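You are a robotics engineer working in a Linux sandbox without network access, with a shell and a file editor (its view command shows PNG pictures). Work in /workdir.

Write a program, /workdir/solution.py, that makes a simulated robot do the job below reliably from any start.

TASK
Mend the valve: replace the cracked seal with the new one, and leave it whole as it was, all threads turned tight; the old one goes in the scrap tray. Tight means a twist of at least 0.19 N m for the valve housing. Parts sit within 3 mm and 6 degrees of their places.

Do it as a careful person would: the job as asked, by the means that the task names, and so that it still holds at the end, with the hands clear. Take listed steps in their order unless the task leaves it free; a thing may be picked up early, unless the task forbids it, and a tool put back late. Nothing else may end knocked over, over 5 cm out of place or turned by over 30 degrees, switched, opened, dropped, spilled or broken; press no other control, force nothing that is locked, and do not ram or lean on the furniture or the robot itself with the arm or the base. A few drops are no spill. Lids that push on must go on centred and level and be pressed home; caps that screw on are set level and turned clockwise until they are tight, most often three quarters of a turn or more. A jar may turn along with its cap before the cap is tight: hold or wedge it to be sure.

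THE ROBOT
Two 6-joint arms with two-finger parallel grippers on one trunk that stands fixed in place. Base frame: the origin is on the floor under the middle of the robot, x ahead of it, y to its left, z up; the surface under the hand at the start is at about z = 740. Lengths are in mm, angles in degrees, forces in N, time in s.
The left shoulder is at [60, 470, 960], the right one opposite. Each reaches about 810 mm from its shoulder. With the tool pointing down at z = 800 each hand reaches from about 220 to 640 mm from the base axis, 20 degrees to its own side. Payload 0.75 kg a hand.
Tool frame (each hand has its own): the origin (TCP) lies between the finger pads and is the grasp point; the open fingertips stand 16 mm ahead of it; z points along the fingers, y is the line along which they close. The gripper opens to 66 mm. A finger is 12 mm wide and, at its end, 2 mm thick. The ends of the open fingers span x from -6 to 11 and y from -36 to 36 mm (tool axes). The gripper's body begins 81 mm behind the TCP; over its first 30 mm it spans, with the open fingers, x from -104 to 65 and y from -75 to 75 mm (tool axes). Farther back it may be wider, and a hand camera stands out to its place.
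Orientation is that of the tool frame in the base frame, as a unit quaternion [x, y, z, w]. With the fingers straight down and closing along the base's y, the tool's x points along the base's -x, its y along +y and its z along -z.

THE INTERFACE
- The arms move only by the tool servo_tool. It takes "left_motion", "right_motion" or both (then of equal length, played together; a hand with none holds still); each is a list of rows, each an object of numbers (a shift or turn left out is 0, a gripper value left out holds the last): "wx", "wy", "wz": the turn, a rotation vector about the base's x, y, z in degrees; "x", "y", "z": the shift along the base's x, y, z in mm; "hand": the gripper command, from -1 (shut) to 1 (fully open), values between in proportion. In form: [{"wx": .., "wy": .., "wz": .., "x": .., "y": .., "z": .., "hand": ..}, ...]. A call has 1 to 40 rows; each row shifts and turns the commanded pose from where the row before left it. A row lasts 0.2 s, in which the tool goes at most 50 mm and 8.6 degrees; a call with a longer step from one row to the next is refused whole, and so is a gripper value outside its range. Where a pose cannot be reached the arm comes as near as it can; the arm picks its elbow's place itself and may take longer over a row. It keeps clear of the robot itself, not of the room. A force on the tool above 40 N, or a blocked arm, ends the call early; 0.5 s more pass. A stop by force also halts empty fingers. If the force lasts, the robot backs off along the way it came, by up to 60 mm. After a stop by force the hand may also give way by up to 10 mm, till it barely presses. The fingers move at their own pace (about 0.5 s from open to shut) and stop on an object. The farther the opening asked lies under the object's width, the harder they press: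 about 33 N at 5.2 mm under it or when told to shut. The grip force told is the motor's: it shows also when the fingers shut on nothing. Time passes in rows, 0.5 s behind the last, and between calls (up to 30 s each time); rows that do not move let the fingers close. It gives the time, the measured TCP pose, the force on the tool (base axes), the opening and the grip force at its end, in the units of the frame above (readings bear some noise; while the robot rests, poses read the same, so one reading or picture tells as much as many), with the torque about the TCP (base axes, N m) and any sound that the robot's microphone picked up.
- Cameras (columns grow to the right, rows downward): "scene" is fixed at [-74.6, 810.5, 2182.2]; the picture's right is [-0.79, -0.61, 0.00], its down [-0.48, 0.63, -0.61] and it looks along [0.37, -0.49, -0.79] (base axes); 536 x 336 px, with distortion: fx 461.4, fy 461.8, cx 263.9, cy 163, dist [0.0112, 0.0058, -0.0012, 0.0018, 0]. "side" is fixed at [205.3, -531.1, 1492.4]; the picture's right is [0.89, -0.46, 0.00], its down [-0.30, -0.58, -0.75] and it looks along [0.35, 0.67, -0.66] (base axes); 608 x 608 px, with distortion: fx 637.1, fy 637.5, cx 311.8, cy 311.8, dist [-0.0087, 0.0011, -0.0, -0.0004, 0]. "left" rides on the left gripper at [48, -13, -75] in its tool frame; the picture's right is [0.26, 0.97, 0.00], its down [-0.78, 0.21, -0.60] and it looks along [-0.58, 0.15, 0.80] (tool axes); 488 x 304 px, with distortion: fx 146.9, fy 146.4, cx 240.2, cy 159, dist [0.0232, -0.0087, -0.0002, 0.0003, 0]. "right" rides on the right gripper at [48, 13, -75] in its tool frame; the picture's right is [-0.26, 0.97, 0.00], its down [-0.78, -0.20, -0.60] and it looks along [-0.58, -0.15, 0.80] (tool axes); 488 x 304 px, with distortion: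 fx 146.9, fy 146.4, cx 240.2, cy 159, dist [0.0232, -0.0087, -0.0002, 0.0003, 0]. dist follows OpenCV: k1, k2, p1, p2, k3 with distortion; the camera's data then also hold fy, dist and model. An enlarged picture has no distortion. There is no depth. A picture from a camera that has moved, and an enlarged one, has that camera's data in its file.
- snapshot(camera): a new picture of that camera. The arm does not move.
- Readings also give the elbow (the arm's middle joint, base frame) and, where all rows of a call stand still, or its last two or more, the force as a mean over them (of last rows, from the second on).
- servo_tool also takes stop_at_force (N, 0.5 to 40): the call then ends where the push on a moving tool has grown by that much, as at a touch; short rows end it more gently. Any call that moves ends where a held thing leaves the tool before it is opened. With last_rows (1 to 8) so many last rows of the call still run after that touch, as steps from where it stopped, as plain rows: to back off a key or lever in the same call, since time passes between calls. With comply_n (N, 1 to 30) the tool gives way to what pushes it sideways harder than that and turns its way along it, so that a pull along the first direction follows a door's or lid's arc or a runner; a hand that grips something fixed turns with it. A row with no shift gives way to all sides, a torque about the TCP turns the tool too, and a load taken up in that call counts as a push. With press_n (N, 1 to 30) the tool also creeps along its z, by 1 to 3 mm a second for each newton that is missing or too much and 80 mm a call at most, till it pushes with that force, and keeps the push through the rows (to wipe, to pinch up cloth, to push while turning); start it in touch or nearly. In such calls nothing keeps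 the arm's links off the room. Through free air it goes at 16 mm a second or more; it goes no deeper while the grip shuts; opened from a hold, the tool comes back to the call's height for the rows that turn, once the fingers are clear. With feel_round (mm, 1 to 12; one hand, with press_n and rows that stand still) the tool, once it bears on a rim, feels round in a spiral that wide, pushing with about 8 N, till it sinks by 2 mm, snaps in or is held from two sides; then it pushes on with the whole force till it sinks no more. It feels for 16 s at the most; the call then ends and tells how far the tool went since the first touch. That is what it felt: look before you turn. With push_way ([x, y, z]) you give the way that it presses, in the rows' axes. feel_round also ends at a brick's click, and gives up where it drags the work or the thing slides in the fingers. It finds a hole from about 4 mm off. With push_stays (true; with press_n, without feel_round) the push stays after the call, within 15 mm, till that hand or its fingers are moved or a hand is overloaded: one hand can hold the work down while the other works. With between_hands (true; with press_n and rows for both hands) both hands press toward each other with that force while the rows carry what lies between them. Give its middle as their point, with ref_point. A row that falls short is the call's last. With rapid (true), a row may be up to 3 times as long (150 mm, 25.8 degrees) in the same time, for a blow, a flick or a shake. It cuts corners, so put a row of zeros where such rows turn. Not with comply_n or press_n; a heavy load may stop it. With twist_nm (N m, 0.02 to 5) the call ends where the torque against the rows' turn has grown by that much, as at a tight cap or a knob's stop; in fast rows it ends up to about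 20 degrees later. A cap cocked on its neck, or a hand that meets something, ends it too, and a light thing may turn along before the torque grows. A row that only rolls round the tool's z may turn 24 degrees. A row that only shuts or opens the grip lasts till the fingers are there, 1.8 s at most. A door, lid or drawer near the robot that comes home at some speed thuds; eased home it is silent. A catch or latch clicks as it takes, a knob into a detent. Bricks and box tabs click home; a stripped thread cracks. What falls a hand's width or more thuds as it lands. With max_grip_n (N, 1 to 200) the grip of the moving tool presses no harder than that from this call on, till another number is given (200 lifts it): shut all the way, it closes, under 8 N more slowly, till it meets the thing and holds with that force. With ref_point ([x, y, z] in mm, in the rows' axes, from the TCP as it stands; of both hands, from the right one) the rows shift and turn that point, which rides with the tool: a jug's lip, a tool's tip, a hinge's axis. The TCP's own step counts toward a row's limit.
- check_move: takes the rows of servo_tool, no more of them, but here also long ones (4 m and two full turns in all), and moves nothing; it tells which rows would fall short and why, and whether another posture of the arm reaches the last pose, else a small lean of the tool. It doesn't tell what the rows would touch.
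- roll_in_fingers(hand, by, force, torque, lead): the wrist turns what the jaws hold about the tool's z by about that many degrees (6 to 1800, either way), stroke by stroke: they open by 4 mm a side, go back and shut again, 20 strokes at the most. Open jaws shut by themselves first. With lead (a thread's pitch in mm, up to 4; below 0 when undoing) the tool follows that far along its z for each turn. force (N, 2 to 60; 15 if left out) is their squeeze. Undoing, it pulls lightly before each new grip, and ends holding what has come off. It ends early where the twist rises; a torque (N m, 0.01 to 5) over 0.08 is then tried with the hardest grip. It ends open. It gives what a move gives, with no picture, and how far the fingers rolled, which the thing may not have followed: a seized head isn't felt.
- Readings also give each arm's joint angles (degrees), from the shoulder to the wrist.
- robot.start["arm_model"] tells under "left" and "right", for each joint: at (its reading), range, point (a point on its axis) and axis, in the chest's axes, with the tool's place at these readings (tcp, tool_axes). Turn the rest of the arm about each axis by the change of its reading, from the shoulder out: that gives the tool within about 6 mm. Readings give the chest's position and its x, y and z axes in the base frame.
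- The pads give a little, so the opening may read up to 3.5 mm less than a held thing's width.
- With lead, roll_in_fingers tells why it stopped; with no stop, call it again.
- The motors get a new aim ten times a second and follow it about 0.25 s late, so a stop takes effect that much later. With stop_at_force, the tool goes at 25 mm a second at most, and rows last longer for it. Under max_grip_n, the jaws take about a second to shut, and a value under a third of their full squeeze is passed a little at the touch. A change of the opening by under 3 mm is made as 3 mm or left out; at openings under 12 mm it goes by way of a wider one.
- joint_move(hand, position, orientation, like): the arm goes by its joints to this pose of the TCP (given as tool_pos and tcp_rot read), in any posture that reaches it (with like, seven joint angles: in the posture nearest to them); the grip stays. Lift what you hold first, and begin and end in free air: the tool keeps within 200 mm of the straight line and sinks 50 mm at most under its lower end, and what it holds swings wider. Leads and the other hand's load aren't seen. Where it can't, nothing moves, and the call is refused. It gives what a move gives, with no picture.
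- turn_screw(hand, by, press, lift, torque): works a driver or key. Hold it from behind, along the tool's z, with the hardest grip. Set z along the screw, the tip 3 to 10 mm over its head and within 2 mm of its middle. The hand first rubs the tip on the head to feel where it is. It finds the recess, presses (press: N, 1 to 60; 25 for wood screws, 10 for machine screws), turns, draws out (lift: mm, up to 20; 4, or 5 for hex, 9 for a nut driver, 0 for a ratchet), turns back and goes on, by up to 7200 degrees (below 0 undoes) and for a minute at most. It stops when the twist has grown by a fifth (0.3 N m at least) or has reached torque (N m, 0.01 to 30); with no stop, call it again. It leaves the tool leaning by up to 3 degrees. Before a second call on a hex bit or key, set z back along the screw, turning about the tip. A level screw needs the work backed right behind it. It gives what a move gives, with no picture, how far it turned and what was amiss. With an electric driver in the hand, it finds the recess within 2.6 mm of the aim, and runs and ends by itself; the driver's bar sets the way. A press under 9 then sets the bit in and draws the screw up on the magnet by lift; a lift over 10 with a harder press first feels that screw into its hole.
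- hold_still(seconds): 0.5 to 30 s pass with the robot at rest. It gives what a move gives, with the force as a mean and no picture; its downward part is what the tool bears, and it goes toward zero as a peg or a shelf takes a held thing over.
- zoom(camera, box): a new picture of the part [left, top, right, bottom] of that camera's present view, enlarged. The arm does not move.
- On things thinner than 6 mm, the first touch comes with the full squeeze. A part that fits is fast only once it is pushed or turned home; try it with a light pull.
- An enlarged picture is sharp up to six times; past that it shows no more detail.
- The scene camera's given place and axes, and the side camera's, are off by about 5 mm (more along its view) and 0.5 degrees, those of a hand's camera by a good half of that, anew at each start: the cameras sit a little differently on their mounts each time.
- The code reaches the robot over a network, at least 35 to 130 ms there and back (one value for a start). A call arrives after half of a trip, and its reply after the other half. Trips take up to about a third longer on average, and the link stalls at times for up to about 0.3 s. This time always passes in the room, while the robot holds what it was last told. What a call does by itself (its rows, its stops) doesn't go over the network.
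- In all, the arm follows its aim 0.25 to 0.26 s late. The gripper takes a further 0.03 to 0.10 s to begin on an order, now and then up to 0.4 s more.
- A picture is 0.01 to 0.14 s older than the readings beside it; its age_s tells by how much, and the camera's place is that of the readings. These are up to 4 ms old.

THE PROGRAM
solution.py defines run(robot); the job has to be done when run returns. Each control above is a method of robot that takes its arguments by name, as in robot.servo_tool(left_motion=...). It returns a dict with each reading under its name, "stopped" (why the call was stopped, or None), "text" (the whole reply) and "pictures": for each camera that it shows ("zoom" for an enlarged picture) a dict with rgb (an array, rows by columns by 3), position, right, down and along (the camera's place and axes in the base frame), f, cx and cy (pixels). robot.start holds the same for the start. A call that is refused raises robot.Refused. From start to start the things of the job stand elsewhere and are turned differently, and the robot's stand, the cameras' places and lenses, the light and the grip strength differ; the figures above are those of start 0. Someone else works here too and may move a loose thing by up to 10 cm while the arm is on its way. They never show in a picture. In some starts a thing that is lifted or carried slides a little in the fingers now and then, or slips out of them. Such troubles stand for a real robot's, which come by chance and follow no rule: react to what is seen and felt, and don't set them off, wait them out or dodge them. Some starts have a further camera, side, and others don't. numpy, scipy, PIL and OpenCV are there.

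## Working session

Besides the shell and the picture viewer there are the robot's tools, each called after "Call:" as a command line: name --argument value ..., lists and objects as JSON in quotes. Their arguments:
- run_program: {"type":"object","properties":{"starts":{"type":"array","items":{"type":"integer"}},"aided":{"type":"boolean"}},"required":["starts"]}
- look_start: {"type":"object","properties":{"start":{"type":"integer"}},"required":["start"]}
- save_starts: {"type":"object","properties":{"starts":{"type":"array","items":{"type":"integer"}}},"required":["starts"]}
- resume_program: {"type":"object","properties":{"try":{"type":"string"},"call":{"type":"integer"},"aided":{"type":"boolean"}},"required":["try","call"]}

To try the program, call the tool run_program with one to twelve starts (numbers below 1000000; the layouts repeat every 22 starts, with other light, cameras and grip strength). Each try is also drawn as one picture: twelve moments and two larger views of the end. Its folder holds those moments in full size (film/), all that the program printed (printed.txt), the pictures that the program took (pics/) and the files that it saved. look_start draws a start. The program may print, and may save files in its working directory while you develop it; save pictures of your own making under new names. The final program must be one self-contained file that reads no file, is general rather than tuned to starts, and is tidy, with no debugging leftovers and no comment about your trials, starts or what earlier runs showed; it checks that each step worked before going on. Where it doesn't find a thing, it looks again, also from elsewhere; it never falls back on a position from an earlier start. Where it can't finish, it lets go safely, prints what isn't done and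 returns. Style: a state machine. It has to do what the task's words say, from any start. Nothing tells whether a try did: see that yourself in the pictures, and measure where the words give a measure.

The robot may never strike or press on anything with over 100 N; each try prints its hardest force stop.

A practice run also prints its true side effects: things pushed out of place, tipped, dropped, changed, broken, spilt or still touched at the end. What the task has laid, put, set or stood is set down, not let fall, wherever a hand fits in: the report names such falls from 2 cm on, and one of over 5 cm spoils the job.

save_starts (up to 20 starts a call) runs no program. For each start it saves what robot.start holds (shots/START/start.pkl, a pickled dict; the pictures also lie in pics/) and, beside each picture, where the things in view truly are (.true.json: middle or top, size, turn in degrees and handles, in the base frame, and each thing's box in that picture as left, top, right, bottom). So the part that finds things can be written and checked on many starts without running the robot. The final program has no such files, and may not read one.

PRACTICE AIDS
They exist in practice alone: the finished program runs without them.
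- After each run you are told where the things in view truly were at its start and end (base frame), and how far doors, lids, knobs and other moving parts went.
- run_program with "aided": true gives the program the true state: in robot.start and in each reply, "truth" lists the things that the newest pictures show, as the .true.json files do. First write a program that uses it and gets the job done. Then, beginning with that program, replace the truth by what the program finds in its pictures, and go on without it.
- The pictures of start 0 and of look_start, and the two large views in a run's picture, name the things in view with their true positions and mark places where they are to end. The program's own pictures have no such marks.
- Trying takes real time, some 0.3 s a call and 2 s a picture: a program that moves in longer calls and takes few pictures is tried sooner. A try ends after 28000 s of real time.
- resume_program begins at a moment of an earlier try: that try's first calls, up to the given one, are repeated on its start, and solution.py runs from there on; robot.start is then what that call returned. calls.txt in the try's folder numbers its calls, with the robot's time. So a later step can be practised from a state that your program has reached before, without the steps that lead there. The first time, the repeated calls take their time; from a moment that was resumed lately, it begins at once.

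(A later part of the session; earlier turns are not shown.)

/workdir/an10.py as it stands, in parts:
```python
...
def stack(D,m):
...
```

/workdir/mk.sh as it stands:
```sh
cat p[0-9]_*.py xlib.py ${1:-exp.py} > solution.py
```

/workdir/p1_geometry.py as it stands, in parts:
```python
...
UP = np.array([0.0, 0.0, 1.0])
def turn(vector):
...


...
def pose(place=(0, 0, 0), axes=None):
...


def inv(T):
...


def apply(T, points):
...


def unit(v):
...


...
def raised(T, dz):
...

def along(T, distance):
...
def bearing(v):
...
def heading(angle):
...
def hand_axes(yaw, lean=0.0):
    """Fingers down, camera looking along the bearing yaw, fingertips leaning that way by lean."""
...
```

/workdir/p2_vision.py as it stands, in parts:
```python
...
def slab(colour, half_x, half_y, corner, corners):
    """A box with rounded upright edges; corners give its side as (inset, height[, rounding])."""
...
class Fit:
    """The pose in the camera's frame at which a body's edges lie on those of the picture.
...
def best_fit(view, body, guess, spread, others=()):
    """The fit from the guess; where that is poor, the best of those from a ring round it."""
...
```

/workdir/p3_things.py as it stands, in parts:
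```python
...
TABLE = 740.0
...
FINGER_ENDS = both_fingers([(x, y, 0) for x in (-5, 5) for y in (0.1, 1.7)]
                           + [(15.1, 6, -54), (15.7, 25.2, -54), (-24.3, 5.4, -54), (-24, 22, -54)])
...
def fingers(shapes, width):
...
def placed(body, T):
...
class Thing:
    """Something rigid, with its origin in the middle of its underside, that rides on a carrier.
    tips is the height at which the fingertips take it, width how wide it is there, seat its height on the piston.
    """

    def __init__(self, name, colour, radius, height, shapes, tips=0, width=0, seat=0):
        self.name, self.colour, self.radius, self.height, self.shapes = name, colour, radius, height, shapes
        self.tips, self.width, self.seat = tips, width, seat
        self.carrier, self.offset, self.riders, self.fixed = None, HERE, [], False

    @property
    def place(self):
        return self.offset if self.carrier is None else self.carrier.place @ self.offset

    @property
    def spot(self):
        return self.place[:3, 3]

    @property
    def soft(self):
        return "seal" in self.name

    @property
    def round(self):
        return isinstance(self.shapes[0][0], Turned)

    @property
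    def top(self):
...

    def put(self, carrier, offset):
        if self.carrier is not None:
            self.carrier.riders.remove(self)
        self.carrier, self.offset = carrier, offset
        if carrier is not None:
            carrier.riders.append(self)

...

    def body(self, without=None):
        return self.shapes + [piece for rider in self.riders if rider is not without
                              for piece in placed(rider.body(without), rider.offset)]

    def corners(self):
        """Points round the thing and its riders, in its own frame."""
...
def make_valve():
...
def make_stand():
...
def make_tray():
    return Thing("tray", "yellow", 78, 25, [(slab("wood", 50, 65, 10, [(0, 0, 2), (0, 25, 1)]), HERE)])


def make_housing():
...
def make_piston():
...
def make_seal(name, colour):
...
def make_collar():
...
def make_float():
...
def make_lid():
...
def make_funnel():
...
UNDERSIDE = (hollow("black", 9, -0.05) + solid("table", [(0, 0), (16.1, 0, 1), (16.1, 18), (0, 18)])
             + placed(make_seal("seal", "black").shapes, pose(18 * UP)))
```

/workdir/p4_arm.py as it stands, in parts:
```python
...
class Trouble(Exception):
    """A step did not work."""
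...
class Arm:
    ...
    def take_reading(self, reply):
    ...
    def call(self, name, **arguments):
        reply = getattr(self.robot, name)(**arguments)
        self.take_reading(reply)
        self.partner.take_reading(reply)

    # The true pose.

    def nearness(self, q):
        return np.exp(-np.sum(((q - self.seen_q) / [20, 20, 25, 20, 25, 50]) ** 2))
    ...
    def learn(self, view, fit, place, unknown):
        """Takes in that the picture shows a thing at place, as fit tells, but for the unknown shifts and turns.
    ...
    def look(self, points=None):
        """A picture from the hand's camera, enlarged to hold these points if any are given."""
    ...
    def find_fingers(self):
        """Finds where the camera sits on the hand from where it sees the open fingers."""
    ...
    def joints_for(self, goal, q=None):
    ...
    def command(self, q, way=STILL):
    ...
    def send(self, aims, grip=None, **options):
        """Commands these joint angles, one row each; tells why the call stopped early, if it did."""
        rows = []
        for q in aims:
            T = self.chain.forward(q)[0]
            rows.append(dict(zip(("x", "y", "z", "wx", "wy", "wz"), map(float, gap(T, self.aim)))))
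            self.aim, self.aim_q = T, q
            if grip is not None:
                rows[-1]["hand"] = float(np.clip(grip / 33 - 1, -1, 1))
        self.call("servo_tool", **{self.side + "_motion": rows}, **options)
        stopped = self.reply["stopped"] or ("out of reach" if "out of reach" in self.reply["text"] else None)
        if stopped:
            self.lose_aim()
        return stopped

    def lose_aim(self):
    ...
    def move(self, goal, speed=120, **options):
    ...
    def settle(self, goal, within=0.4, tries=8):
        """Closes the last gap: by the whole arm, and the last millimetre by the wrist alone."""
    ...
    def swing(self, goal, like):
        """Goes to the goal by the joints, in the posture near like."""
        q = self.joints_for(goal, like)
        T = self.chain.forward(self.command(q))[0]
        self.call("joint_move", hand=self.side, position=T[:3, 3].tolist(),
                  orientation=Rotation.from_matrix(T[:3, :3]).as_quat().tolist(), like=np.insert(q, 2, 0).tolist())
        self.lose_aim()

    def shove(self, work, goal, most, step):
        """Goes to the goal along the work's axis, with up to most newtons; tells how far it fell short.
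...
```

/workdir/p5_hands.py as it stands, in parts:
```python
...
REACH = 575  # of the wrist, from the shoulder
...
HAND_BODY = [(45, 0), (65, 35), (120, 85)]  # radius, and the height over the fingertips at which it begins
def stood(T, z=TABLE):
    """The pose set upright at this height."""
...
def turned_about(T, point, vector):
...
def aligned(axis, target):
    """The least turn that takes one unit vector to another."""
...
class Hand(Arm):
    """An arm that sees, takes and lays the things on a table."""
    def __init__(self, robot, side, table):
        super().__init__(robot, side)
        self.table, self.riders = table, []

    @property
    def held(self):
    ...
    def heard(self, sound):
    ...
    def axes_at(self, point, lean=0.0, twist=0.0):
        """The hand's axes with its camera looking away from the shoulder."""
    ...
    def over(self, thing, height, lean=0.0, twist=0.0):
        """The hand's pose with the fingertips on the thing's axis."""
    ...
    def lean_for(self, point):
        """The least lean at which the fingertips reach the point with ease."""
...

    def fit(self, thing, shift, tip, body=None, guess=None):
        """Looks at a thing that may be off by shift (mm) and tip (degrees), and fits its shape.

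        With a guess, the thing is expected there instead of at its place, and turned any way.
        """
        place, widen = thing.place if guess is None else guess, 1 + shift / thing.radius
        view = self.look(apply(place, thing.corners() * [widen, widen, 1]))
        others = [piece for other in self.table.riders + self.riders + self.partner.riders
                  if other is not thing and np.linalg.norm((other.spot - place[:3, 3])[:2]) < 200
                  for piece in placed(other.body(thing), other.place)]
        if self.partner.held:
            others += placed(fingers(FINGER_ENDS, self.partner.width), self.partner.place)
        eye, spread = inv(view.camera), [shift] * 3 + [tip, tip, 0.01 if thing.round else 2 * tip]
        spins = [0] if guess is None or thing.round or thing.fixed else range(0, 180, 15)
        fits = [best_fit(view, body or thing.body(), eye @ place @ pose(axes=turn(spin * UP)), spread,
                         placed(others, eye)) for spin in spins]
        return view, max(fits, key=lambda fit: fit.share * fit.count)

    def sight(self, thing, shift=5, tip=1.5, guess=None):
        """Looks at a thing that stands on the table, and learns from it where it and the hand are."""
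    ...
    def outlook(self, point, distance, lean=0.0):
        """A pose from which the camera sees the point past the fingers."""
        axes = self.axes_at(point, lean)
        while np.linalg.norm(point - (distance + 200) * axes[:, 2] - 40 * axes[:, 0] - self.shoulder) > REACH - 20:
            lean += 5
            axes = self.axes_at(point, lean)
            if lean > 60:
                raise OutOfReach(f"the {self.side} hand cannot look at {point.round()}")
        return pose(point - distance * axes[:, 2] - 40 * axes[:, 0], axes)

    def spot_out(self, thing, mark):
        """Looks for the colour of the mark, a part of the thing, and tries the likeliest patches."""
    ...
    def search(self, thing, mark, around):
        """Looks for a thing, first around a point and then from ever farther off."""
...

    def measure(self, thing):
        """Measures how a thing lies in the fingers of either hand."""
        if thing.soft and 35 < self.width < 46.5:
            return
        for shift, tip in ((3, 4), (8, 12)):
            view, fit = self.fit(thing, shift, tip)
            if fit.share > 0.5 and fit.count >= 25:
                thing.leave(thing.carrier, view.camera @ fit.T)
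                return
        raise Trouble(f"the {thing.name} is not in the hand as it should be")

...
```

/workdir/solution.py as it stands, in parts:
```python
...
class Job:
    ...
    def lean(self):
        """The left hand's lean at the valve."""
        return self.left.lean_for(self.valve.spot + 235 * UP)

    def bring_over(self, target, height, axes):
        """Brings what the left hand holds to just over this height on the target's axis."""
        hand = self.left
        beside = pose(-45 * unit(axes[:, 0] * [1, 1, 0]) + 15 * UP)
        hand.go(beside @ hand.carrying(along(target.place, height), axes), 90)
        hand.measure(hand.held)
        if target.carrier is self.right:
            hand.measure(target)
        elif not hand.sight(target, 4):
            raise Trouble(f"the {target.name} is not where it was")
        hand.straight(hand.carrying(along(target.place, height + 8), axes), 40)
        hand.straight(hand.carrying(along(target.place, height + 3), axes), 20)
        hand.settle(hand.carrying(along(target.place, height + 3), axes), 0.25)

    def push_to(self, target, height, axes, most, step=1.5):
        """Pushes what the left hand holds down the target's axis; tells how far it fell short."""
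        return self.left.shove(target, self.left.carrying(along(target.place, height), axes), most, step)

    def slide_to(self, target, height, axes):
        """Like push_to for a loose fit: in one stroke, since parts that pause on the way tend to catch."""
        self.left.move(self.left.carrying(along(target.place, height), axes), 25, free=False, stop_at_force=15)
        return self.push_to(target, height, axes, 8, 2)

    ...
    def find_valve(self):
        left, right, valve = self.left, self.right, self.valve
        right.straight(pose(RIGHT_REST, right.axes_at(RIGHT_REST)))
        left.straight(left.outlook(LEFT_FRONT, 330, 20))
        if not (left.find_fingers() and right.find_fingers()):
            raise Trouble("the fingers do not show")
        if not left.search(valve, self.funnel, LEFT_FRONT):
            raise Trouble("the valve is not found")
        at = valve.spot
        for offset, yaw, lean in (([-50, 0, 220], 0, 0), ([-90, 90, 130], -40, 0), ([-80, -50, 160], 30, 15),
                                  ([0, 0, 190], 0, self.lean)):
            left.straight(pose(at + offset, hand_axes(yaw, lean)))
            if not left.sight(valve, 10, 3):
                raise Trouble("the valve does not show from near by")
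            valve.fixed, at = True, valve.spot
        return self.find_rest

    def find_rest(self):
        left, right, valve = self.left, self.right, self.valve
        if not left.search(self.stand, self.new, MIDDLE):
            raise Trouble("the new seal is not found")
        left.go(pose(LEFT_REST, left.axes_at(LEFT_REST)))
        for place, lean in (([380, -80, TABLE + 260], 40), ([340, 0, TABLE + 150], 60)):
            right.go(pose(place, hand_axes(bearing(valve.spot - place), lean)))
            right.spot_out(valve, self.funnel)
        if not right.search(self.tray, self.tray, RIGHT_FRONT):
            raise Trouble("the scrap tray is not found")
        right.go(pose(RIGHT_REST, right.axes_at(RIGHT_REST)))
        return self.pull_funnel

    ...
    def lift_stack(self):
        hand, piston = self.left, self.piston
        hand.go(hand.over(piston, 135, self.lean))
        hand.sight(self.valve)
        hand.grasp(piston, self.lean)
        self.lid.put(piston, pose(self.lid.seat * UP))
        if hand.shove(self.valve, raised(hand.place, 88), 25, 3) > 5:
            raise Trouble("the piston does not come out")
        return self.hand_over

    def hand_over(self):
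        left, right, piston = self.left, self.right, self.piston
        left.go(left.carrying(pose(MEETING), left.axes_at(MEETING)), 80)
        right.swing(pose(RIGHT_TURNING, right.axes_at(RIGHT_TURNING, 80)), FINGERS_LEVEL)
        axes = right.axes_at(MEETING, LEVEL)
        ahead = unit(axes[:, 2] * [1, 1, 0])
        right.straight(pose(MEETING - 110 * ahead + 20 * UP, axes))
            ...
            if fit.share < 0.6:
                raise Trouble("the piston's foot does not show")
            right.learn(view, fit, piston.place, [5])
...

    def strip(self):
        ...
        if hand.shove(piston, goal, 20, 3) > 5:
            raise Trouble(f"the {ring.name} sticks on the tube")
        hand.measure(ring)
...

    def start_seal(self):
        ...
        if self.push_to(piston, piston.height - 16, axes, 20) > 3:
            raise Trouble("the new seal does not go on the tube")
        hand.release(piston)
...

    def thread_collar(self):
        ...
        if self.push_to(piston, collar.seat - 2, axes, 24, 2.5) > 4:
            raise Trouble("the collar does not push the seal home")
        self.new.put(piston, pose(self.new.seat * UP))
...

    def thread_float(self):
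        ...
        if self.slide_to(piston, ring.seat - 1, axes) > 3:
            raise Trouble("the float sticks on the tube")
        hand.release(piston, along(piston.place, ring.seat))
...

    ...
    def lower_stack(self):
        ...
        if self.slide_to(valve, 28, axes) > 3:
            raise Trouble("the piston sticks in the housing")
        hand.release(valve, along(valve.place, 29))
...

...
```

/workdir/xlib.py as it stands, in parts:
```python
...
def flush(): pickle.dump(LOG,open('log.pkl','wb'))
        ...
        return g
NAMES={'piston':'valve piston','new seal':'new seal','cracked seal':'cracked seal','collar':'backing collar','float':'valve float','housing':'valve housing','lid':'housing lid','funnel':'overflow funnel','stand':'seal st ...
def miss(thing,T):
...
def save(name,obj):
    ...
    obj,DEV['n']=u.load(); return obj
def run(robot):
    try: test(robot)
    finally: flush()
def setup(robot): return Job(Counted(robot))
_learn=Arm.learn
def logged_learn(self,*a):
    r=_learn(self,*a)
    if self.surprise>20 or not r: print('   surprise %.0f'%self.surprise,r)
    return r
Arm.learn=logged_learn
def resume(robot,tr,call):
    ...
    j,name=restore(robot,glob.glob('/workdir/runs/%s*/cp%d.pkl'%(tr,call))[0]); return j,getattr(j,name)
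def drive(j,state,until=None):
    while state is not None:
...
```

```bash
cd /workdir && python3 - <<'E'
def sub(f,a,b,n=1):
    s=open(f).read(); assert a in s,(f,a); open(f,'w').write(s.replace(a,b,n))
s=open('p5_hands.py').read()
a=s.index('    def measure(')
s=s[:a]+'''    def measure(self, thing, tip=4):
        """Measures how a thing lies in the fingers of either hand."""
        if thing.soft and self.grip < 46.5:
            return
        for shift, tip in ((3, tip), (8, 12)):
            view, fit = self.fit(thing, shift, tip)
            if fit.share > 0.5 and fit.count >= 25:
                thing.leave(thing.carrier, view.camera @ fit.T)
                return
        raise Trouble(f"the {thing.name} is not in the hand as it should be")

    def gauge(self, ring, carrier, heights):
        """Looks for a ring on the carrier's axis, at about one of these heights, and notes where it sits."""
        ring.put(None, ring.place)
        view = self.look(np.vstack([apply(along(carrier.place, h), 1.2 * ring.corners()) for h in heights]))
        axis = inv(view.camera) @ carrier.place
        others = self.scenery(ring, carrier.spot, view)
        fit = max((Fit(view, ring.body(), along(axis, h), [1.5, 1.5, 5, 1, 1, 0.01], others) for h in heights),
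                  key=lambda fit: fit.share * fit.count)
        found = (inv(axis) @ fit.T)[:3, 3]
        if fit.share > 0.55 and fit.count >= 25 and np.linalg.norm(found[:2]) < 5:
            ring.put(carrier, pose(found[2] * UP))
        return ring.carrier is carrier

    # Moving.

    def straight(self, goal, speed=120, **options):
        stopped = self.move(goal, speed, **options)
        if stopped:
            raise Trouble(stopped)

    def clear_height(self, a, b):
        """How high the fingertips must be to pass from a to b over all that is in the way."""
        body = list(HAND_BODY)
        if self.held:
            body.append((self.held.radius + 8, self.held.bottom - self.place[2, 3]))
        way = a[:2] + np.linspace(0, 1, 40)[:, None] * (b - a)[:2]
        tops = [(np.linalg.norm(way - thing.spot[:2], axis=1).min() - thing.radius, thing.top)
                for thing in self.table.riders + self.partner.riders] + [(0, TABLE + 5)]
        return 15 + max(top - height for far, top in tops for radius, height in body if far < radius)

    def go(self, goal, speed=120):
        """Goes to the goal: up, across and down as far as needed."""
        here = self.place
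        height = self.clear_height(here[:3, 3], goal[:3, 3])
        if np.linalg.norm((goal - here)[:2, 3]) > 12:
            if here[2, 3] < height - 3:
                self.straight(raised(here, height - here[2, 3]), min(speed, 60))
            if goal[2, 3] < height - 3:
                self.straight(raised(goal, height - goal[2, 3]), speed)
                speed = min(speed, 60)
        self.straight(goal, speed)

    def rise(self, height, speed=50):
        self.straight(raised(self.place, height - self.place[2, 3]), speed, free=False)

    def carrying(self, place, axes):
        """The hand's pose, with about these axes, that has the held thing on the axis of place."""
        T = pose(axes=axes) @ self.held.offset
        R = aligned(T[:3, 2], place[:3, 2])
        return pose(place[:3, 3] - R @ T[:3, 3], R @ axes)

    # Taking and laying.

    def jaws(self, width, force=200):
        self.send([self.aim_q] * (3 if width else 8), grip=width, max_grip_n=force)

    def close_on(self, thing, width=None, force=200):
        self.jaws(0, force)
        if not -5 < self.width - (width or thing.width) < 3:
            raise Trouble(f"the fingers missed the {thing.name}")
        self.grip = self.width

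    def release(self, carrier, place=None, opening=66):
        thing = self.held
        thing.leave(carrier, thing.place if place is None else place)
        self.jaws(opening)

    def reach_down(self, thing, tips, lean=0.0, twist=0.0):
        """Lowers the fingertips along the thing's axis to this height."""
        self.straight(self.over(thing, tips + 6, lean, twist), 30)
        self.settle(self.over(thing, tips + 6, lean, twist), 0.6)
        self.straight(self.over(thing, tips, lean, twist), 15, free=False)

    def grasp(self, thing, lean=0.0, twist=0.0):
        """Comes down over a thing whose place is known, and takes it."""
        self.reach_down(thing, max(thing.tips, TABLE - 0.5 - thing.spot[2]), lean, twist)
        if thing.soft and thing.carrier is self.table:
            self.close_on(thing, thing.width - 5, 6)
        else:
            self.close_on(thing)
        thing.leave(self, thing.place)

    def approach(self, thing, above, shift, lean=0.0, twist=0.0):
        """Hovers over a thing on the table and makes sure where it is."""
        self.go(self.over(thing, thing.top - thing.spot[2] + above, lean, twist))
        if not self.sight(thing, shift):
            thing.lose()
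            raise Trouble(f"the {thing.name} is not where it was")

    def pick(self, thing, lean=0.0):
        """Takes a thing up from where it lies."""
        for above, shift in ((45, 10), (15, 3)):
            self.approach(thing, above, shift, lean)
        self.grasp(thing, lean)
        self.rise(self.place[2, 3] + 25, 30)

    def lay(self, carrier, place, twist=0.0):
        """Sets the held thing down at a place and lets go."""
        thing, axes = self.held, self.axes_at(place[:3, 3], twist=twist)
        self.go(self.carrying(raised(place, 30), axes), 90)
        self.measure(thing)
        self.straight(self.carrying(raised(place, 6), axes), 30)
        self.straight(self.carrying(raised(place, -2.5), axes), 15, free=False)
        self.release(carrier, stood(thing.place, place[2, 3]), min(thing.width + 10, 66))
        self.rise(max(thing.top, carrier.top) + 25)
        self.jaws(66)
'''
open('p5_hands.py','w').write(s)
sub('p5_hands.py','''        others = [piece for other in self.table.riders + self.riders + self.partner.riders
                  if other is not thing and np.linalg.norm((other.spot - place[:3, 3])[:2]) < 200
                  for piece in placed(other.body(thing), other.place)]
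        if self.partner.held:
            others += placed(fingers(FINGER_ENDS, self.partner.width), self.partner.place)
        eye, spread = inv(view.camera), [shift] * 3 + [tip, tip, 0.01 if thing.round else 2 * tip]
        spins = [0] if guess is None or thing.round or thing.fixed else range(0, 180, 15)
        fits = [best_fit(view, body or thing.body(), eye @ place @ pose(axes=turn(spin * UP)), spread,
                         placed(others, eye)) for spin in spins]
''','''        others, spread = self.scenery(thing, place[:3, 3], view), [shift] * 3 + [tip, tip, 0.01 if thing.round else 2 * tip]
        spins = [0] if guess is None or thing.round or thing.fixed else range(0, 180, 15)
        fits = [best_fit(view, body or thing.body(), inv(view.camera) @ place @ pose(axes=turn(spin * UP)), spread, others)
                for spin in spins]
''')
sub('p5_hands.py','''    def fit(self, thing,''','''    def scenery(self, thing, near, view):
        """The shapes, in the camera's frame, of all that is near a point, but for one thing."""
        pieces = [piece for other in self.table.riders + self.riders + self.partner.riders
                  if other is not thing and np.linalg.norm((other.spot - near)[:2]) < 200
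                  for piece in placed(other.body(thing), other.place)]
        if self.partner.held:
            pieces += placed(fingers(FINGER_ENDS, self.partner.width), self.partner.place)
        return placed(pieces, inv(view.camera))

    def fit(self, thing,''')
sub('p5_hands.py','''        self.table, self.riders = table, []
''','''        self.table, self.riders, self.grip = table, [], 0.0

    def call(self, name, **arguments):
        super().call(name, **arguments)
        for hand in (self, self.partner):
            if hand.held and hand.width < hand.grip - (15 if hand.held.soft else 5):
                thing = hand.held
                thing.lose()
                raise Trouble(f"the {thing.name} has slipped out of the {hand.side} hand")
''')
sub('p5_hands.py','if lean > 60:','if lean > 70:')
sub('p3_things.py','''    def put(self, carrier, offset):''','''    @property
    def bottom(self):
        return apply(self.place, self.corners())[:, 2].min()

    @property
    def level(self):
        """Its height on its carrier."""
        return self.offset[2, 3]

    def put(self, carrier, offset):''')
sub('p3_things.py','''    def body(self, without''','''    def lose(self):
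        if not self.fixed:
            self.put(None, self.place)

    def body(self, without''')
sub('p3_things.py','''Thing("tray", "yellow", 78, 25, [(slab("wood"''','''Thing("scrap tray", "yellow", 78, 25, [(slab("wood"''')
sub('xlib.py',"'tray':'scrap tray'","'scrap tray':'scrap tray'")
sub('p4_arm.py','''        self.call("servo_tool", **{self.side + "_motion": rows}, **options)
        stopped = self.reply["stopped"] or ("out of reach" if "out of reach" in self.reply["text"] else None)
        if stopped:
            self.lose_aim()
        return stopped
''','''        self.call("servo_tool", **{self.side + "_motion": rows}, **options)
        return self.stopped
''')
sub('p4_arm.py','''        self.partner.take_reading(reply)
''','''        self.partner.take_reading(reply)
        self.stopped = reply["stopped"] or ("out of reach" if "out of reach" in reply["text"] else None)
        if self.stopped or name == "joint_move":
            self.lose_aim()
''')
sub('p4_arm.py','''like=np.insert(q, 2, 0).tolist())
        self.lose_aim()
''','''like=np.insert(q, 2, 0).tolist())
''')
E
cat > p7_job.py <<'E'
# ---------------------------------------------------------------- the job

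LEFT_FRONT, MIDDLE, RIGHT_FRONT = (np.array([500, y, TABLE]) for y in (280, 20, -220))  # where to look first
LEFT_REST, RIGHT_REST = np.array([300, 450, TABLE + 220]), np.array([330, -280, TABLE + 220])
MEETING = np.array([360, 130, TABLE + 165])  # where the right hand holds the piston by its foot
ASIDE = np.array([520, -330, TABLE + 190])  # where it waits with it
RIGHT_TURNING = np.array([500, -160, TABLE + 220])  # where its wrist has room to turn over
FINGERS_DOWN, FINGERS_LEVEL = np.array([35, 0, 108, 0, 75, 0.0]), np.array([45, 20, 130, 0, -70, 0.0])
LEVEL = 105  # the lean at which the fingers pass under the seal


class Job:
    """The state machine. Each state does one step and checks it; next_state picks by what lies where."""

    def __init__(self, robot):
        self.table = Thing("table", "table", 0, 0, [])
        self.left, self.right = Hand(robot, "left", self.table), Hand(robot, "right", self.table)
        self.left.partner, self.right.partner = self.right, self.left
        self.valve, self.stand, self.tray = make_valve(), make_stand(), make_tray()
        self.housing, self.piston, self.lid = make_housing(), make_piston(), make_lid()
        self.collar, self.float, self.funnel = make_collar(), make_float(), make_funnel()
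        self.old, self.new = make_seal("cracked seal", "black"), make_seal("new seal", "red")
        for thing, height in ((self.housing, 26), (self.piston, 29), (self.lid, 96)):
            thing.put(self.valve, pose(height * UP))
        for thing in (self.old, self.collar, self.float, self.funnel):
            thing.put(self.piston, pose(thing.seat * UP))
        self.new.put(self.stand, pose(20 * UP))
        self.done = set()

    def next_state(self):
        left, right, piston = self.left, self.right, self.piston
        if "arms known" not in self.done:
            return self.find_valve if not self.valve.fixed else self.find_rest
        if self.old.carrier is piston:
            if self.funnel.carrier is piston:
                return self.pull_funnel
            if left.held not in (None, piston):
                return self.park
            return {self.valve: self.lift_stack, left: self.hand_over, right: self.strip}[piston.carrier]
        if left.held is self.old:
            return self.pass_old_seal
        for ring, state in ((self.new, self.start_seal), (self.collar, self.thread_collar),
                            (self.float, self.thread_float)):
            if ring.carrier is not piston:
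                return state
        if piston.carrier is not self.valve:
            return self.lower_stack if piston.carrier is left else self.take_stack
        for step, state in (("seal home", self.press_seal), ("lid home", self.fit_lid),
                            ("funnel home", self.fit_funnel), ("old seal scrapped", self.scrap_seal),
                            ("hands clear", self.leave)):
            if step not in self.done:
                return state
        return None

    # Helpers.

    def free_spot(self, thing, wish, hands, keep_off=()):
        """The place nearest to wish at which these hands have room to lay and take the thing."""
        x, y = np.meshgrid(np.arange(300, self.valve.spot[0] + 1, 10), np.arange(-200, 701, 10))
        spots = np.stack([x.ravel(), y.ravel(), np.full(x.size, TABLE)], 1)
        lack = np.zeros(len(spots))
        for hand in hands:
            far = np.linalg.norm((spots - hand.shoulder)[:, :2], axis=1)
            lack += np.maximum(far - REACH, 0) + np.maximum(290 - far, 0)
        rooms = [(other.spot, other.radius + (125 if max(other.top - TABLE, thing.height) > 80 else 70))
                 for other in self.table.riders if other is not thing]
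        for point, room in rooms + list(keep_off):
            lack += np.maximum(room - np.linalg.norm((spots - point)[:, :2], axis=1), 0)
        return pose(spots[np.argmin(20 * lack + np.linalg.norm((spots - wish)[:, :2], axis=1))])

    def set_down(self, hand, place):
        thing = hand.held
        hand.lay(self.table, place)
        hand.approach(thing, 25, 5)

    @property
    def lean(self):
        """The left hand's lean at the valve."""
        return self.left.lean_for(self.valve.spot + 235 * UP)

    def rest(self, hand):
        place = LEFT_REST if hand is self.left else RIGHT_REST
        hand.go(pose(place, hand.axes_at(place)))

    def bring_over(self, target, height, axes, tip=4):
        """Brings what the left hand holds to just over this height on the target's axis."""
        hand = self.left
        beside = pose(-45 * unit(axes[:, 0] * [1, 1, 0]) + 15 * UP)
        hand.go(beside @ hand.carrying(along(target.place, height), axes), 90)
        hand.measure(hand.held)
        if target.carrier is self.right:
            hand.measure(target, tip)
        elif not hand.sight(target, 4):
            raise Trouble(f"the {target.name} does not show")
        hand.straight(hand.carrying(along(target.place, height + 8), axes), 40)
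        hand.straight(hand.carrying(along(target.place, height + 3), axes), 20)
        hand.settle(hand.carrying(along(target.place, height + 3), axes), 0.25)

    def push_to(self, target, height, axes, most, step=1.5):
        """Pushes what the left hand holds down the target's axis; tells how far it fell short."""
        return self.left.shove(target, self.left.carrying(along(target.place, height), axes), most, step)

    def slide_to(self, target, height, axes):
        """Like push_to for a loose fit: in one stroke, since parts that pause on the way tend to catch."""
        self.left.move(self.left.carrying(along(target.place, height), axes), 25, free=False, stop_at_force=15)
        return self.push_to(target, height, axes, 8, 2)

    def let_go_on(self, carrier, height):
        """The left hand leaves a part at about this height on the carrier, and looks how high it sits."""
        hand, part = self.left, self.left.held
        hand.release(carrier, along(carrier.place, height))
        hand.rise(carrier.top + 25)
        return self.check_level(part, carrier, height)

    def check_level(self, part, carrier, height):
        if self.piston.carrier is self.right:
            self.left.measure(self.piston)
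        else:
            self.left.sight(self.valve, 3)
        if not self.left.gauge(part, carrier, [height]):
            raise Trouble(f"the {part.name} does not show on the {carrier.name}")
        return part.level

    # The states.

    def find_valve(self):
        left, right, valve = self.left, self.right, self.valve
        self.rest(right)
        left.straight(left.outlook(LEFT_FRONT, 330, 20))
        if not (left.find_fingers() and right.find_fingers()):
            raise Trouble("the fingers do not show")
        if not left.search(valve, self.funnel, LEFT_FRONT):
            raise Trouble("the valve is not found")
        for offset, yaw, lean in (([-50, 0, 220], 0, 0), ([-90, 90, 130], -40, 0), ([-80, -50, 160], 30, 15),
                                  ([0, 0, 190], 0, self.lean)):
            left.straight(pose(valve.spot + offset, hand_axes(yaw, lean)))
            if not left.sight(valve, 10, 3):
                raise Trouble("the valve does not show from near by")
            valve.fixed = True

    def find_rest(self):
        left, right, valve = self.left, self.right, self.valve
        if not left.search(self.stand, self.new, MIDDLE):
            raise Trouble("the new seal is not found")
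        self.rest(left)
        right.go(right.outlook(valve.spot + 60 * UP, 330, 45))
        right.spot_out(valve, self.funnel)
        if not right.search(self.tray, self.tray, RIGHT_FRONT):
            raise Trouble("the scrap tray is not found")
        self.rest(right)
        self.done.add("arms known")

    def pull_funnel(self):
        hand, funnel = self.left, self.funnel
        hand.approach(self.valve, 22, 5, self.lean)
        hand.grasp(funnel, self.lean)
        start = hand.place
        cocked = turned_about(start, apply(funnel.place, 10 * UP), [3, 0, 0])
        for height in range(1, 40):
            q = hand.joints_for(raised(cocked, height))
            hand.send([hand.command(q, np.clip((q - hand.q) / 0.05, -1, 1))] * 2)
            if hand.heard("pop"):
                break
        hand.straight(raised(start, 32), 30, free=False)
        hand.measure(funnel)

    def park(self):
        hand = self.left
        wish = hand.shoulder + 380 * heading(bearing(self.valve.spot - hand.shoulder) + 35)
        self.set_down(hand, self.free_spot(hand.held, wish, [hand], [(MEETING, 180)]))

    def lift_stack(self):
        hand, piston = self.left, self.piston
        hand.approach(self.valve, 29, 5, self.lean)
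        hand.grasp(piston, self.lean)
        self.lid.put(piston, pose(self.lid.seat * UP))
        if hand.shove(self.valve, raised(hand.place, 88), 25, 3) > 5:
            raise Trouble("the piston does not come out")

    def hand_over(self):
        left, right, piston = self.left, self.right, self.piston
        left.go(left.carrying(pose(MEETING), left.axes_at(MEETING)), 80)
        right.swing(pose(RIGHT_TURNING, right.axes_at(RIGHT_TURNING, 80)), FINGERS_LEVEL)
        axes = right.axes_at(MEETING, LEVEL)
        ahead = unit(axes[:, 2] * [1, 1, 0])
        right.straight(pose(MEETING - 110 * ahead + 20 * UP, axes))
        for back, shift, tip in ((70, 15, 4), (35, 4, 2)):
            right.straight(pose(piston.spot - back * ahead + 8 * UP, axes), 60)
            view, fit = right.fit(piston, shift, tip, UNDERSIDE)
            if fit.share < 0.6 or not right.learn(view, fit, piston.place, [5]):
                raise Trouble("the piston's foot does not show")
        right.straight(pose(piston.spot - 22 * ahead + 8 * UP, axes), 30)
        right.straight(pose(piston.spot + 5 * ahead + 8 * UP, axes), 30)
        right.close_on(piston, 32)
        left.release(right)
        left.rise(piston.top + 25)

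    def strip(self):
        hand, piston = self.left, self.piston
        ring = max(piston.riders, key=lambda rider: rider.level)
        twist = (bearing(self.right.shoulder - MEETING) - bearing(MEETING - hand.shoulder)) % 180 - 90
        hand.go(hand.over(piston, piston.height + 25, twist=twist))
        hand.measure(piston)
        way = piston.height + 10 - ring.level
        hand.grasp(ring, twist=twist)
        axis = piston.place[:3, 2]
        hand.straight(turned_about(hand.place, ring.spot, -11 * axis), 30, free=False)
        if hand.shove(piston, pose(axis * way) @ hand.place, 20, 3) > 5:
            raise Trouble(f"the {ring.name} sticks on the tube")
        hand.measure(ring)

    def pass_old_seal(self):
        hand, right = self.left, self.right
        hand.rise(self.piston.top + 25)
        right.straight(pose(ASIDE, right.axes_at(ASIDE, LEVEL)), 80)
        self.set_down(hand, self.free_spot(hand.held, np.array([330, 0, TABLE]), [hand, right]))

    def start_seal(self):
        hand, right, seal, piston = self.left, self.right, self.new, self.piston
        lean = hand.lean_for(seal.spot + 20 * UP)
        if not hand.held:
            hand.approach(self.stand, 43, 10, lean)
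            hand.pick(seal, lean)
        axes = hand.axes_at(MEETING, lean, -lean)
        hand.go(pose(MEETING + (piston.height + 40) * UP, axes), 90)
        right.straight(right.carrying(pose(MEETING), right.axes_at(MEETING, LEVEL)), 80)
        self.bring_over(piston, piston.height, axes)
        if self.push_to(piston, piston.height - 16, axes, 20) > 3:
            raise Trouble("the new seal does not go on the tube")
        hand.release(piston, along(piston.place, piston.height - 16))
        hand.rise(piston.top + 25)

    def thread_collar(self):
        hand, piston, collar = self.left, self.piston, self.collar
        if not hand.held:
            hand.pick(collar)
        axes = hand.axes_at(MEETING)
        self.bring_over(piston, piston.height, axes, 0.02)
        self.slide_to(piston, self.new.level + 4, axes)
        if self.push_to(piston, collar.seat + 3, axes, 24, 2.5) > 8:
            raise Trouble("the collar does not push the seal down")
        self.new.put(piston, pose((self.new.seat + 5) * UP))
        self.new.put(piston, pose((self.let_go_on(piston, collar.seat + 5) - 4) * UP))

    def thread_float(self):
        hand, piston, level = self.left, self.piston, self.collar.level + self.collar.height
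        if not hand.held:
            hand.pick(self.float)
        axes = hand.axes_at(MEETING)
        self.bring_over(piston, piston.height, axes)
        if self.slide_to(piston, level, axes) > 4:
            raise Trouble("the float sticks on the tube")
        self.let_go_on(piston, level)

    def take_stack(self):
        left, right, piston = self.left, self.right, self.piston
        left.go(left.over(piston, piston.height + 25, self.lean))
        left.measure(piston)
        left.grasp(piston, self.lean)
        right.jaws(66)
        right.straight(pose(-70 * unit(right.place[:3, 2] * [1, 1, 0])) @ right.place, 50)
        right.straight(pose(RIGHT_TURNING, right.axes_at(RIGHT_TURNING, 80)))
        right.swing(pose(RIGHT_REST, right.axes_at(RIGHT_REST)), FINGERS_DOWN)

    def lower_stack(self):
        hand, valve = self.left, self.valve
        axes = hand.axes_at(valve.spot, self.lean)
        self.bring_over(valve, 102, axes)
        if self.slide_to(valve, 28, axes) > 3:
            raise Trouble("the piston sticks in the housing")
        hand.release(valve, along(valve.place, 29))
        hand.rise(valve.top + 25)

    def press_seal(self):
        hand, piston, ring = self.left, self.piston, self.float
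        hand.approach(self.valve, 25, 3, self.lean)
        hand.jaws(29)
        hand.reach_down(piston, ring.level + ring.height + 1, self.lean)
        hand.shove(piston, hand.over(piston, ring.seat + ring.height - 5, self.lean), 24, 1.5)
        hand.rise(piston.top + 25)
        hand.jaws(66)
        if self.check_level(ring, piston, ring.seat) > ring.seat + 1.2:
            raise Trouble("the new seal does not go home")
        for part in piston.riders:
            part.put(piston, pose(part.seat * UP))
        self.done.add("seal home")

    def fit_lid(self):
        hand, valve = self.left, self.valve
        if not hand.held:
            hand.pick(self.lid, self.lean)
        axes = hand.axes_at(valve.spot, self.lean)
        self.bring_over(valve, 135, axes)
        self.slide_to(valve, 104, axes)
        self.push_to(valve, 93, axes, 22)
        if self.let_go_on(valve, 96) > 97.5:
            raise Trouble("the lid is not home")
        self.done.add("lid home")

    def fit_funnel(self):
        hand, funnel, valve = self.left, self.funnel, self.valve
        if not hand.held:
            hand.pick(funnel, self.lean)
        axes = hand.axes_at(valve.spot, self.lean)
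        self.bring_over(valve, 135, axes)
        self.push_to(valve, 122, axes, 22, 1)
        if self.let_go_on(self.piston, funnel.seat) > funnel.seat + 1.5:
            raise Trouble("the funnel is not home")
        self.done.add("funnel home")

    def scrap_seal(self):
        hand, tray = self.right, self.tray
        self.rest(self.left)
        lean = hand.lean_for(tray.spot + 40 * UP)
        if not hand.held:
            hand.pick(self.old, lean)
        hand.go(hand.outlook(tray.spot, 130, lean))
        if not hand.sight(tray, 8):
            raise Trouble("the scrap tray is not where it was")
        twist = (bearing(tray.place[:3, 0]) - bearing(tray.spot - hand.shoulder) + 90) % 180 - 90
        hand.lay(tray, raised(tray.place, 7), twist)
        self.done.add("old seal scrapped")

    def leave(self):
        self.rest(self.left)
        self.rest(self.right)
        self.done.add("hands clear")
E
python3 - <<'E'
s=open('/workdir/xlib.py').read()
a=s.index('def drive('); b=s.index('_close=')
s=s[:a]+'''def drive(j,state=None,until=None):
    state=state or j.next_state()
    while state is not None:
        print('==',state.__name__,'call',DEV['n'],'t',j.left.reply['t']); save('cp%d'%DEV['n'],(j,state.__name__))
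        if state.__name__==until: break
        state(); state=j.next_state()
_gauge=Hand.gauge
def logged_gauge(self,ring,carrier,heights):
    r=_gauge(self,ring,carrier,heights); print('   gauge',ring.name,r,'%.1f'%ring.level,miss(ring,ring.place)); return r
Hand.gauge=logged_gauge
'''+s[b:]
s=s.replace('''def run(robot):
    try: test(robot)
    finally: flush()''','''def run(robot):
    out=sys.stdout; sys.stdout=f=open('full.txt','w'); end='END ok'
    try: test(robot)
    except Exception as e:
        import traceback; traceback.print_exc(file=f); end='END %r at %s'%(e,[(t.name,t.lineno) for t in traceback.extract_tb(e.__traceback__)][2:])
    finally:
        flush(); f.close(); sys.stdout=out; L=open('full.txt').read().split('\\n')
        print('\\n'.join([l[:160] for l in L if l.startswith(('>>','TROUBLE'))]+[l for l in L if l.startswith('==')][-1:]+[end]))''')
open('/workdir/xlib.py','w').write(s)
E
cat > exp.py <<'E'
def test(robot):
    drive(setup(robot))
E
sh mk.sh; python3 -c "import solution"
```

```text
(no output)
```

Call:
run_program --starts '[0,16,15]' --aided true

```text
start 0: the program ran to its end; ended at 345 s after 203 calls; force stops 0; side effects: fv piston is still touched; picture: runs/069_start0/film.png
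truly, at the start (base frame, mm): valve piston middle [570.0, 260.0, 822.0], turned -90.0 degrees; new seal middle [489.0, 21.0, 762.0], turned -112.0 degrees; backing collar middle [570.0, 260.0, 799.0], turned -90.0 degrees; valve housing middle [570.0, 260.0, 804.0], turned -90.0 degrees; housing lid middle [570.0, 260.0, 845.0], turned -90.0 degrees; overflow funnel middle [570.0, 260.0, 884.0], turned -90.0 degrees; scrap top [570.0, -230.0, 744.0], turned -90.0 degrees; seal stand middle [489.0, 21.0, 753.0], turned -112.0 degrees; scrap tray middle [570.0, -230.0, 752.0], turned -90.0 degrees
truly, at the end (base frame, mm): valve piston middle [356.0, 128.0, 958.0], turned -121.0 degrees; new seal middle [489.0, 21.0, 762.0], turned -112.0 degrees; backing collar middle [356.0, 128.0, 934.0], turned -120.0 degrees; valve float middle [344.0, 516.0, 752.0], turned -84.0 degrees; valve housing middle [570.0, 260.0, 804.0], turned -90.0 degrees; housing lid middle [464.0, 477.0, 749.0], turned -90.0 degrees; overflow funnel middle [422.0, 558.0, 759.0], turned -56.0 degrees; cracked seal middle [356.0, 129.0, 924.0], turned -120.0 degrees; scrap top [570.0, -230.0, 744.0], turned -90.0 degrees; seal stand middle [489.0, 21.0, 753.0], turned -112.0 degrees; scrap tray middle [570.0, -230.0, 752.0], turned -90.0 degrees
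== park call 193 t 314.7
END Trouble('the float is not where it was') at [('drive', 1491), ('park', 1259), ('set_down', 1163), ('approach', 1071)]

start 16: the program ran to its end; ended at 130 s after 67 calls; force stops 0; side effects: none; picture: runs/069_start16/film.png
truly, at the start (base frame, mm): valve piston middle [520.0, 210.0, 822.0], turned -90.0 degrees; new seal middle [498.0, -105.0, 762.0], turned -60.0 degrees; valve housing middle [520.0, 210.0, 804.0], turned -90.0 degrees; housing lid middle [520.0, 210.0, 845.0], turned -90.0 degrees; overflow funnel middle [520.0, 210.0, 884.0], turned -90.0 degrees; cracked seal middle [520.0, 210.0, 789.0], turned -90.0 degrees; scrap top [520.0, -280.0, 744.0], turned -90.0 degrees; seal stand middle [498.0, -105.0, 753.0], turned -60.0 degrees
truly, at the end (base frame, mm): valve piston middle [519.0, 211.0, 822.0], turned -89.0 degrees; new seal middle [498.0, -105.0, 762.0], turned -60.0 degrees; valve float middle [520.0, 212.0, 819.0], turned -93.0 degrees; valve housing middle [520.0, 210.0, 804.0], turned -90.0 degrees; housing lid middle [520.0, 210.0, 846.0], turned -92.0 degrees; overflow funnel middle [445.0, 509.0, 759.0], turned -55.0 degrees; cracked seal middle [520.0, 211.0, 789.0], turned -89.0 degrees; scrap top [520.0, -280.0, 744.0], turned -90.0 degrees; leaflet middle [744.0, 4.0, 873.0], turned -98.0 degrees; scrap tray middle [520.0, -280.0, 752.0], turned -90.0 degrees; seal stand middle [498.0, -105.0, 753.0], turned -60.0 degrees
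== lift_stack call 50 t 102.2
END Trouble('the piston has slipped out of the left hand') at [('drive', 1491), ('lift_stack', 1266), ('logged_shove', 1448), ('shove', 821), ('send', 740), ('call', 877)]

start 15: the program ran to its end; ended at 864 s after 489 calls; force stops 0; side effects: fv piston is still touched; picture: runs/069_start15/film.png
truly, at the start (base frame, mm): valve piston middle [570.0, 310.0, 822.0], turned -90.0 degrees; new seal middle [603.0, 35.0, 762.0], turned -88.0 degrees; valve housing middle [570.0, 310.0, 804.0], turned -90.0 degrees; housing lid middle [570.0, 310.0, 845.0], turned -90.0 degrees; overflow funnel middle [570.0, 310.0, 884.0], turned -90.0 degrees; cracked seal middle [570.0, 310.0, 789.0], turned -90.0 degrees; scrap top [570.0, -180.0, 744.0], turned -90.0 degrees; seal stand middle [603.0, 35.0, 753.0], turned -88.0 degrees
truly, at the end (base frame, mm): valve piston middle [347.0, 130.0, 952.0], turned -126.0 degrees; new seal middle [349.0, 129.0, 921.0], turned -139.0 degrees; backing collar middle [348.0, 131.0, 931.0], turned -157.0 degrees; valve float middle [347.0, 130.0, 951.0], turned -145.0 degrees; valve housing middle [570.0, 310.0, 804.0], turned -90.0 degrees; housing lid middle [454.0, 510.0, 749.0], turned -90.0 degrees; overflow funnel middle [416.0, 592.0, 759.0], turned -55.0 degrees; cracked seal middle [314.0, 1.0, 742.0], turned -157.0 degrees; scrap top [570.0, -180.0, 744.0], turned -90.0 degrees; scrap tray middle [570.0, -180.0, 752.0], turned -90.0 degrees; seal stand middle [603.0, 35.0, 753.0], turned -88.0 degrees
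== lower_stack call 489 t 863.6
END OutOfReach('the left hand does not reach [616. 294. 945.]') at [('drive', 1491), ('lower_stack', 1357), ('bring_over', 1178), ('go', 1024), ('straight', 1000), ('move', 779), ('line', 775), ('joints_for', 719)]
```

```bash
cd /workdir && for s in 0 16 15; do ls -l --time-style=full-iso runs/069_start$s | awk '{print $7,$9}' | sort | sed -n '2p;3p;$p'; done; cat runs/069_start16/full.txt | head -40; tail -22 runs/069_start0/full.txt | cut -c1-150 | head -14; python3 showlog.py 069_start0 'slice(-6,None)'
```

```text
00:00:00.000000000 calls.txt
00:00:00.000000000 film.png
12:03:32.318815609 film
00:00:00.000000000 calls.txt
00:00:00.000000000 film.png
11:57:34.902831660 film
00:00:00.000000000 calls.txt
00:00:00.000000000 film.png
12:17:58.430776713 film
== find_valve call 0 t 0.0
   #0 l valve 0.96 n320 [517.1 197.5 742.2  -2.4   1.3] err [-1.6 -9.8  2.1] tilt 2.7/0
   #1 l valve 0.93 n373 [-3.8  2.1  0.5  0.2  0.2] err [0.  3.2 0.5] tilt 0.3/0
   #2 l valve 0.92 n306 [3.  1.  0.6 0.3 0.1] err [5.9 2.9 0.6] tilt 0.4/0
   #3 l valve 0.92 n317 [-3.6  0.7 -0.1 -0.3  0.1] err [-0.6  3.4 -0.1] tilt 0.4/0
   #4 l valve 0.95 n315 [-1.1 -0.2 -0.5  0.  -0.1] err [ 1.7  2.1 -0.5] tilt 0.1/0
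== find_rest call 15 t 29.6
   #5 l stand 0.86 n168 [ 509.5 -104.9  740.    -0.6   -0.4] err [11.4  0.2  0.5] tilt 0.7/0
   #6 r valve 0.90 n224 [ 7.9 -2.2  1.1 -1.6 -2.6] err [7.9 1.9 1. ] tilt 3.0/0
   #7 r scrap tray 0.94 n118 [ 528.7 -280.   737.5   -7.    -0.5] err [ 9.6  0.1 -2. ] tilt 4.5/0
== pull_funnel call 26 t 54.6
   #8 l valve 0.93 n330 [-0.2 -0.2  0.  -0.1 -0.1] err [2.5 2.2 0. ] tilt 0.1/0
   close funnel at [-0.5  0.9 22.3] -> [-0.5  0.1 22.7] w 34.8 F [-2.   1.2 -0.3] [-10.3   5.   -0.7]
   ! call 38 servo_tool ['heard: pop']  
   #9 l funnel 0.74 n172 [ 0.1 -0.6  1.4 -1.2 -0.5] err [2.7 2.6 0.7] tilt 0.9/1
== park call 40 t 76.6
   #10 l funnel 0.87 n203 [-0.3 -0.1 -0.1  0.  -0. ] err [-5.2  0.5 -0.1] tilt 0.1/1
   #11 l funnel 0.85 n249 [ 0.4 -0.2 -0.5 -0.3 -0.2] err [-3.7  0.6 -0.5] tilt 0.4/0
== lift_stack call 50 t 102.2
   #12 l valve 0.96 n310 [-0.1 -0.1 -0.1  0.2  0. ] err [ 2.8  2.  -0.1] tilt 0.2/0
   close piston at [-0.6  1.4 87.7] -> [-0.3  1.1 87.8] w 22.9 F [-1.   0.2 -0.4] [ 2.5 -0.6 -0.6]
   ! call 61 servo_tool ['heard: pop']  
   ! call 67 servo_tool  stopped in row 2 (left hand): the held thing left the tool; the commanded pose is now the  
Traceback (most recent call last):
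  File "solution.py", line 1470, in run
    try: test(robot)
         ~~~~^^^^^^^
  File "solution.py", line 1512, in test
    drive(setup(robot))
    ~~~~~^^^^^^^^^^^^^^
  File "solution.py", line 1491, in drive
    state(); state=j.next_state()
    ~~~~~^^
  File "solution.py", line 1266, in lift_stack
    if hand.shove(self.valve, raised(hand.place, 88), 25, 3) > 5:
       ~~~~~~~~~~^^^^^^^^^^^^^^^^^^^^^^^^^^^^^^^^^^^^^^^^^^^
  File "solution.py", line 1448, in logged_shove
    n=DEV['n']; p=a[0].spot; r=_shove(self,*a,**k)
                               ~~~~~~^^^^^^^^^^^^^
  File "solution.py", line 821, in shove
== park call 193 t 314.7
   #23 l float 0.83 n269 [-0.1  0.1 -0.2  0.  -0.1] err [7.5 5.3 0.1] tilt 0.2/1
   #24 l float 0.55 n176 [-0.2  0.1 -0.  -0.2  0.9] err [ 7.5  4.9 -0. ] tilt 0.9/0
Traceback (most recent call last):
  File "solution.py", line 1470, in run
    try: test(robot)
         ~~~~^^^^^^^
  File "solution.py", line 1512, in test
    drive(setup(robot))
    ~~~~~^^^^^^^^^^^^^^
  File "solution.py", line 1491, in drive
    state(); state=j.next_state()
    ~~~~~^^
  File "solution.py", line 1259, in park
runs/069_start0 25
```

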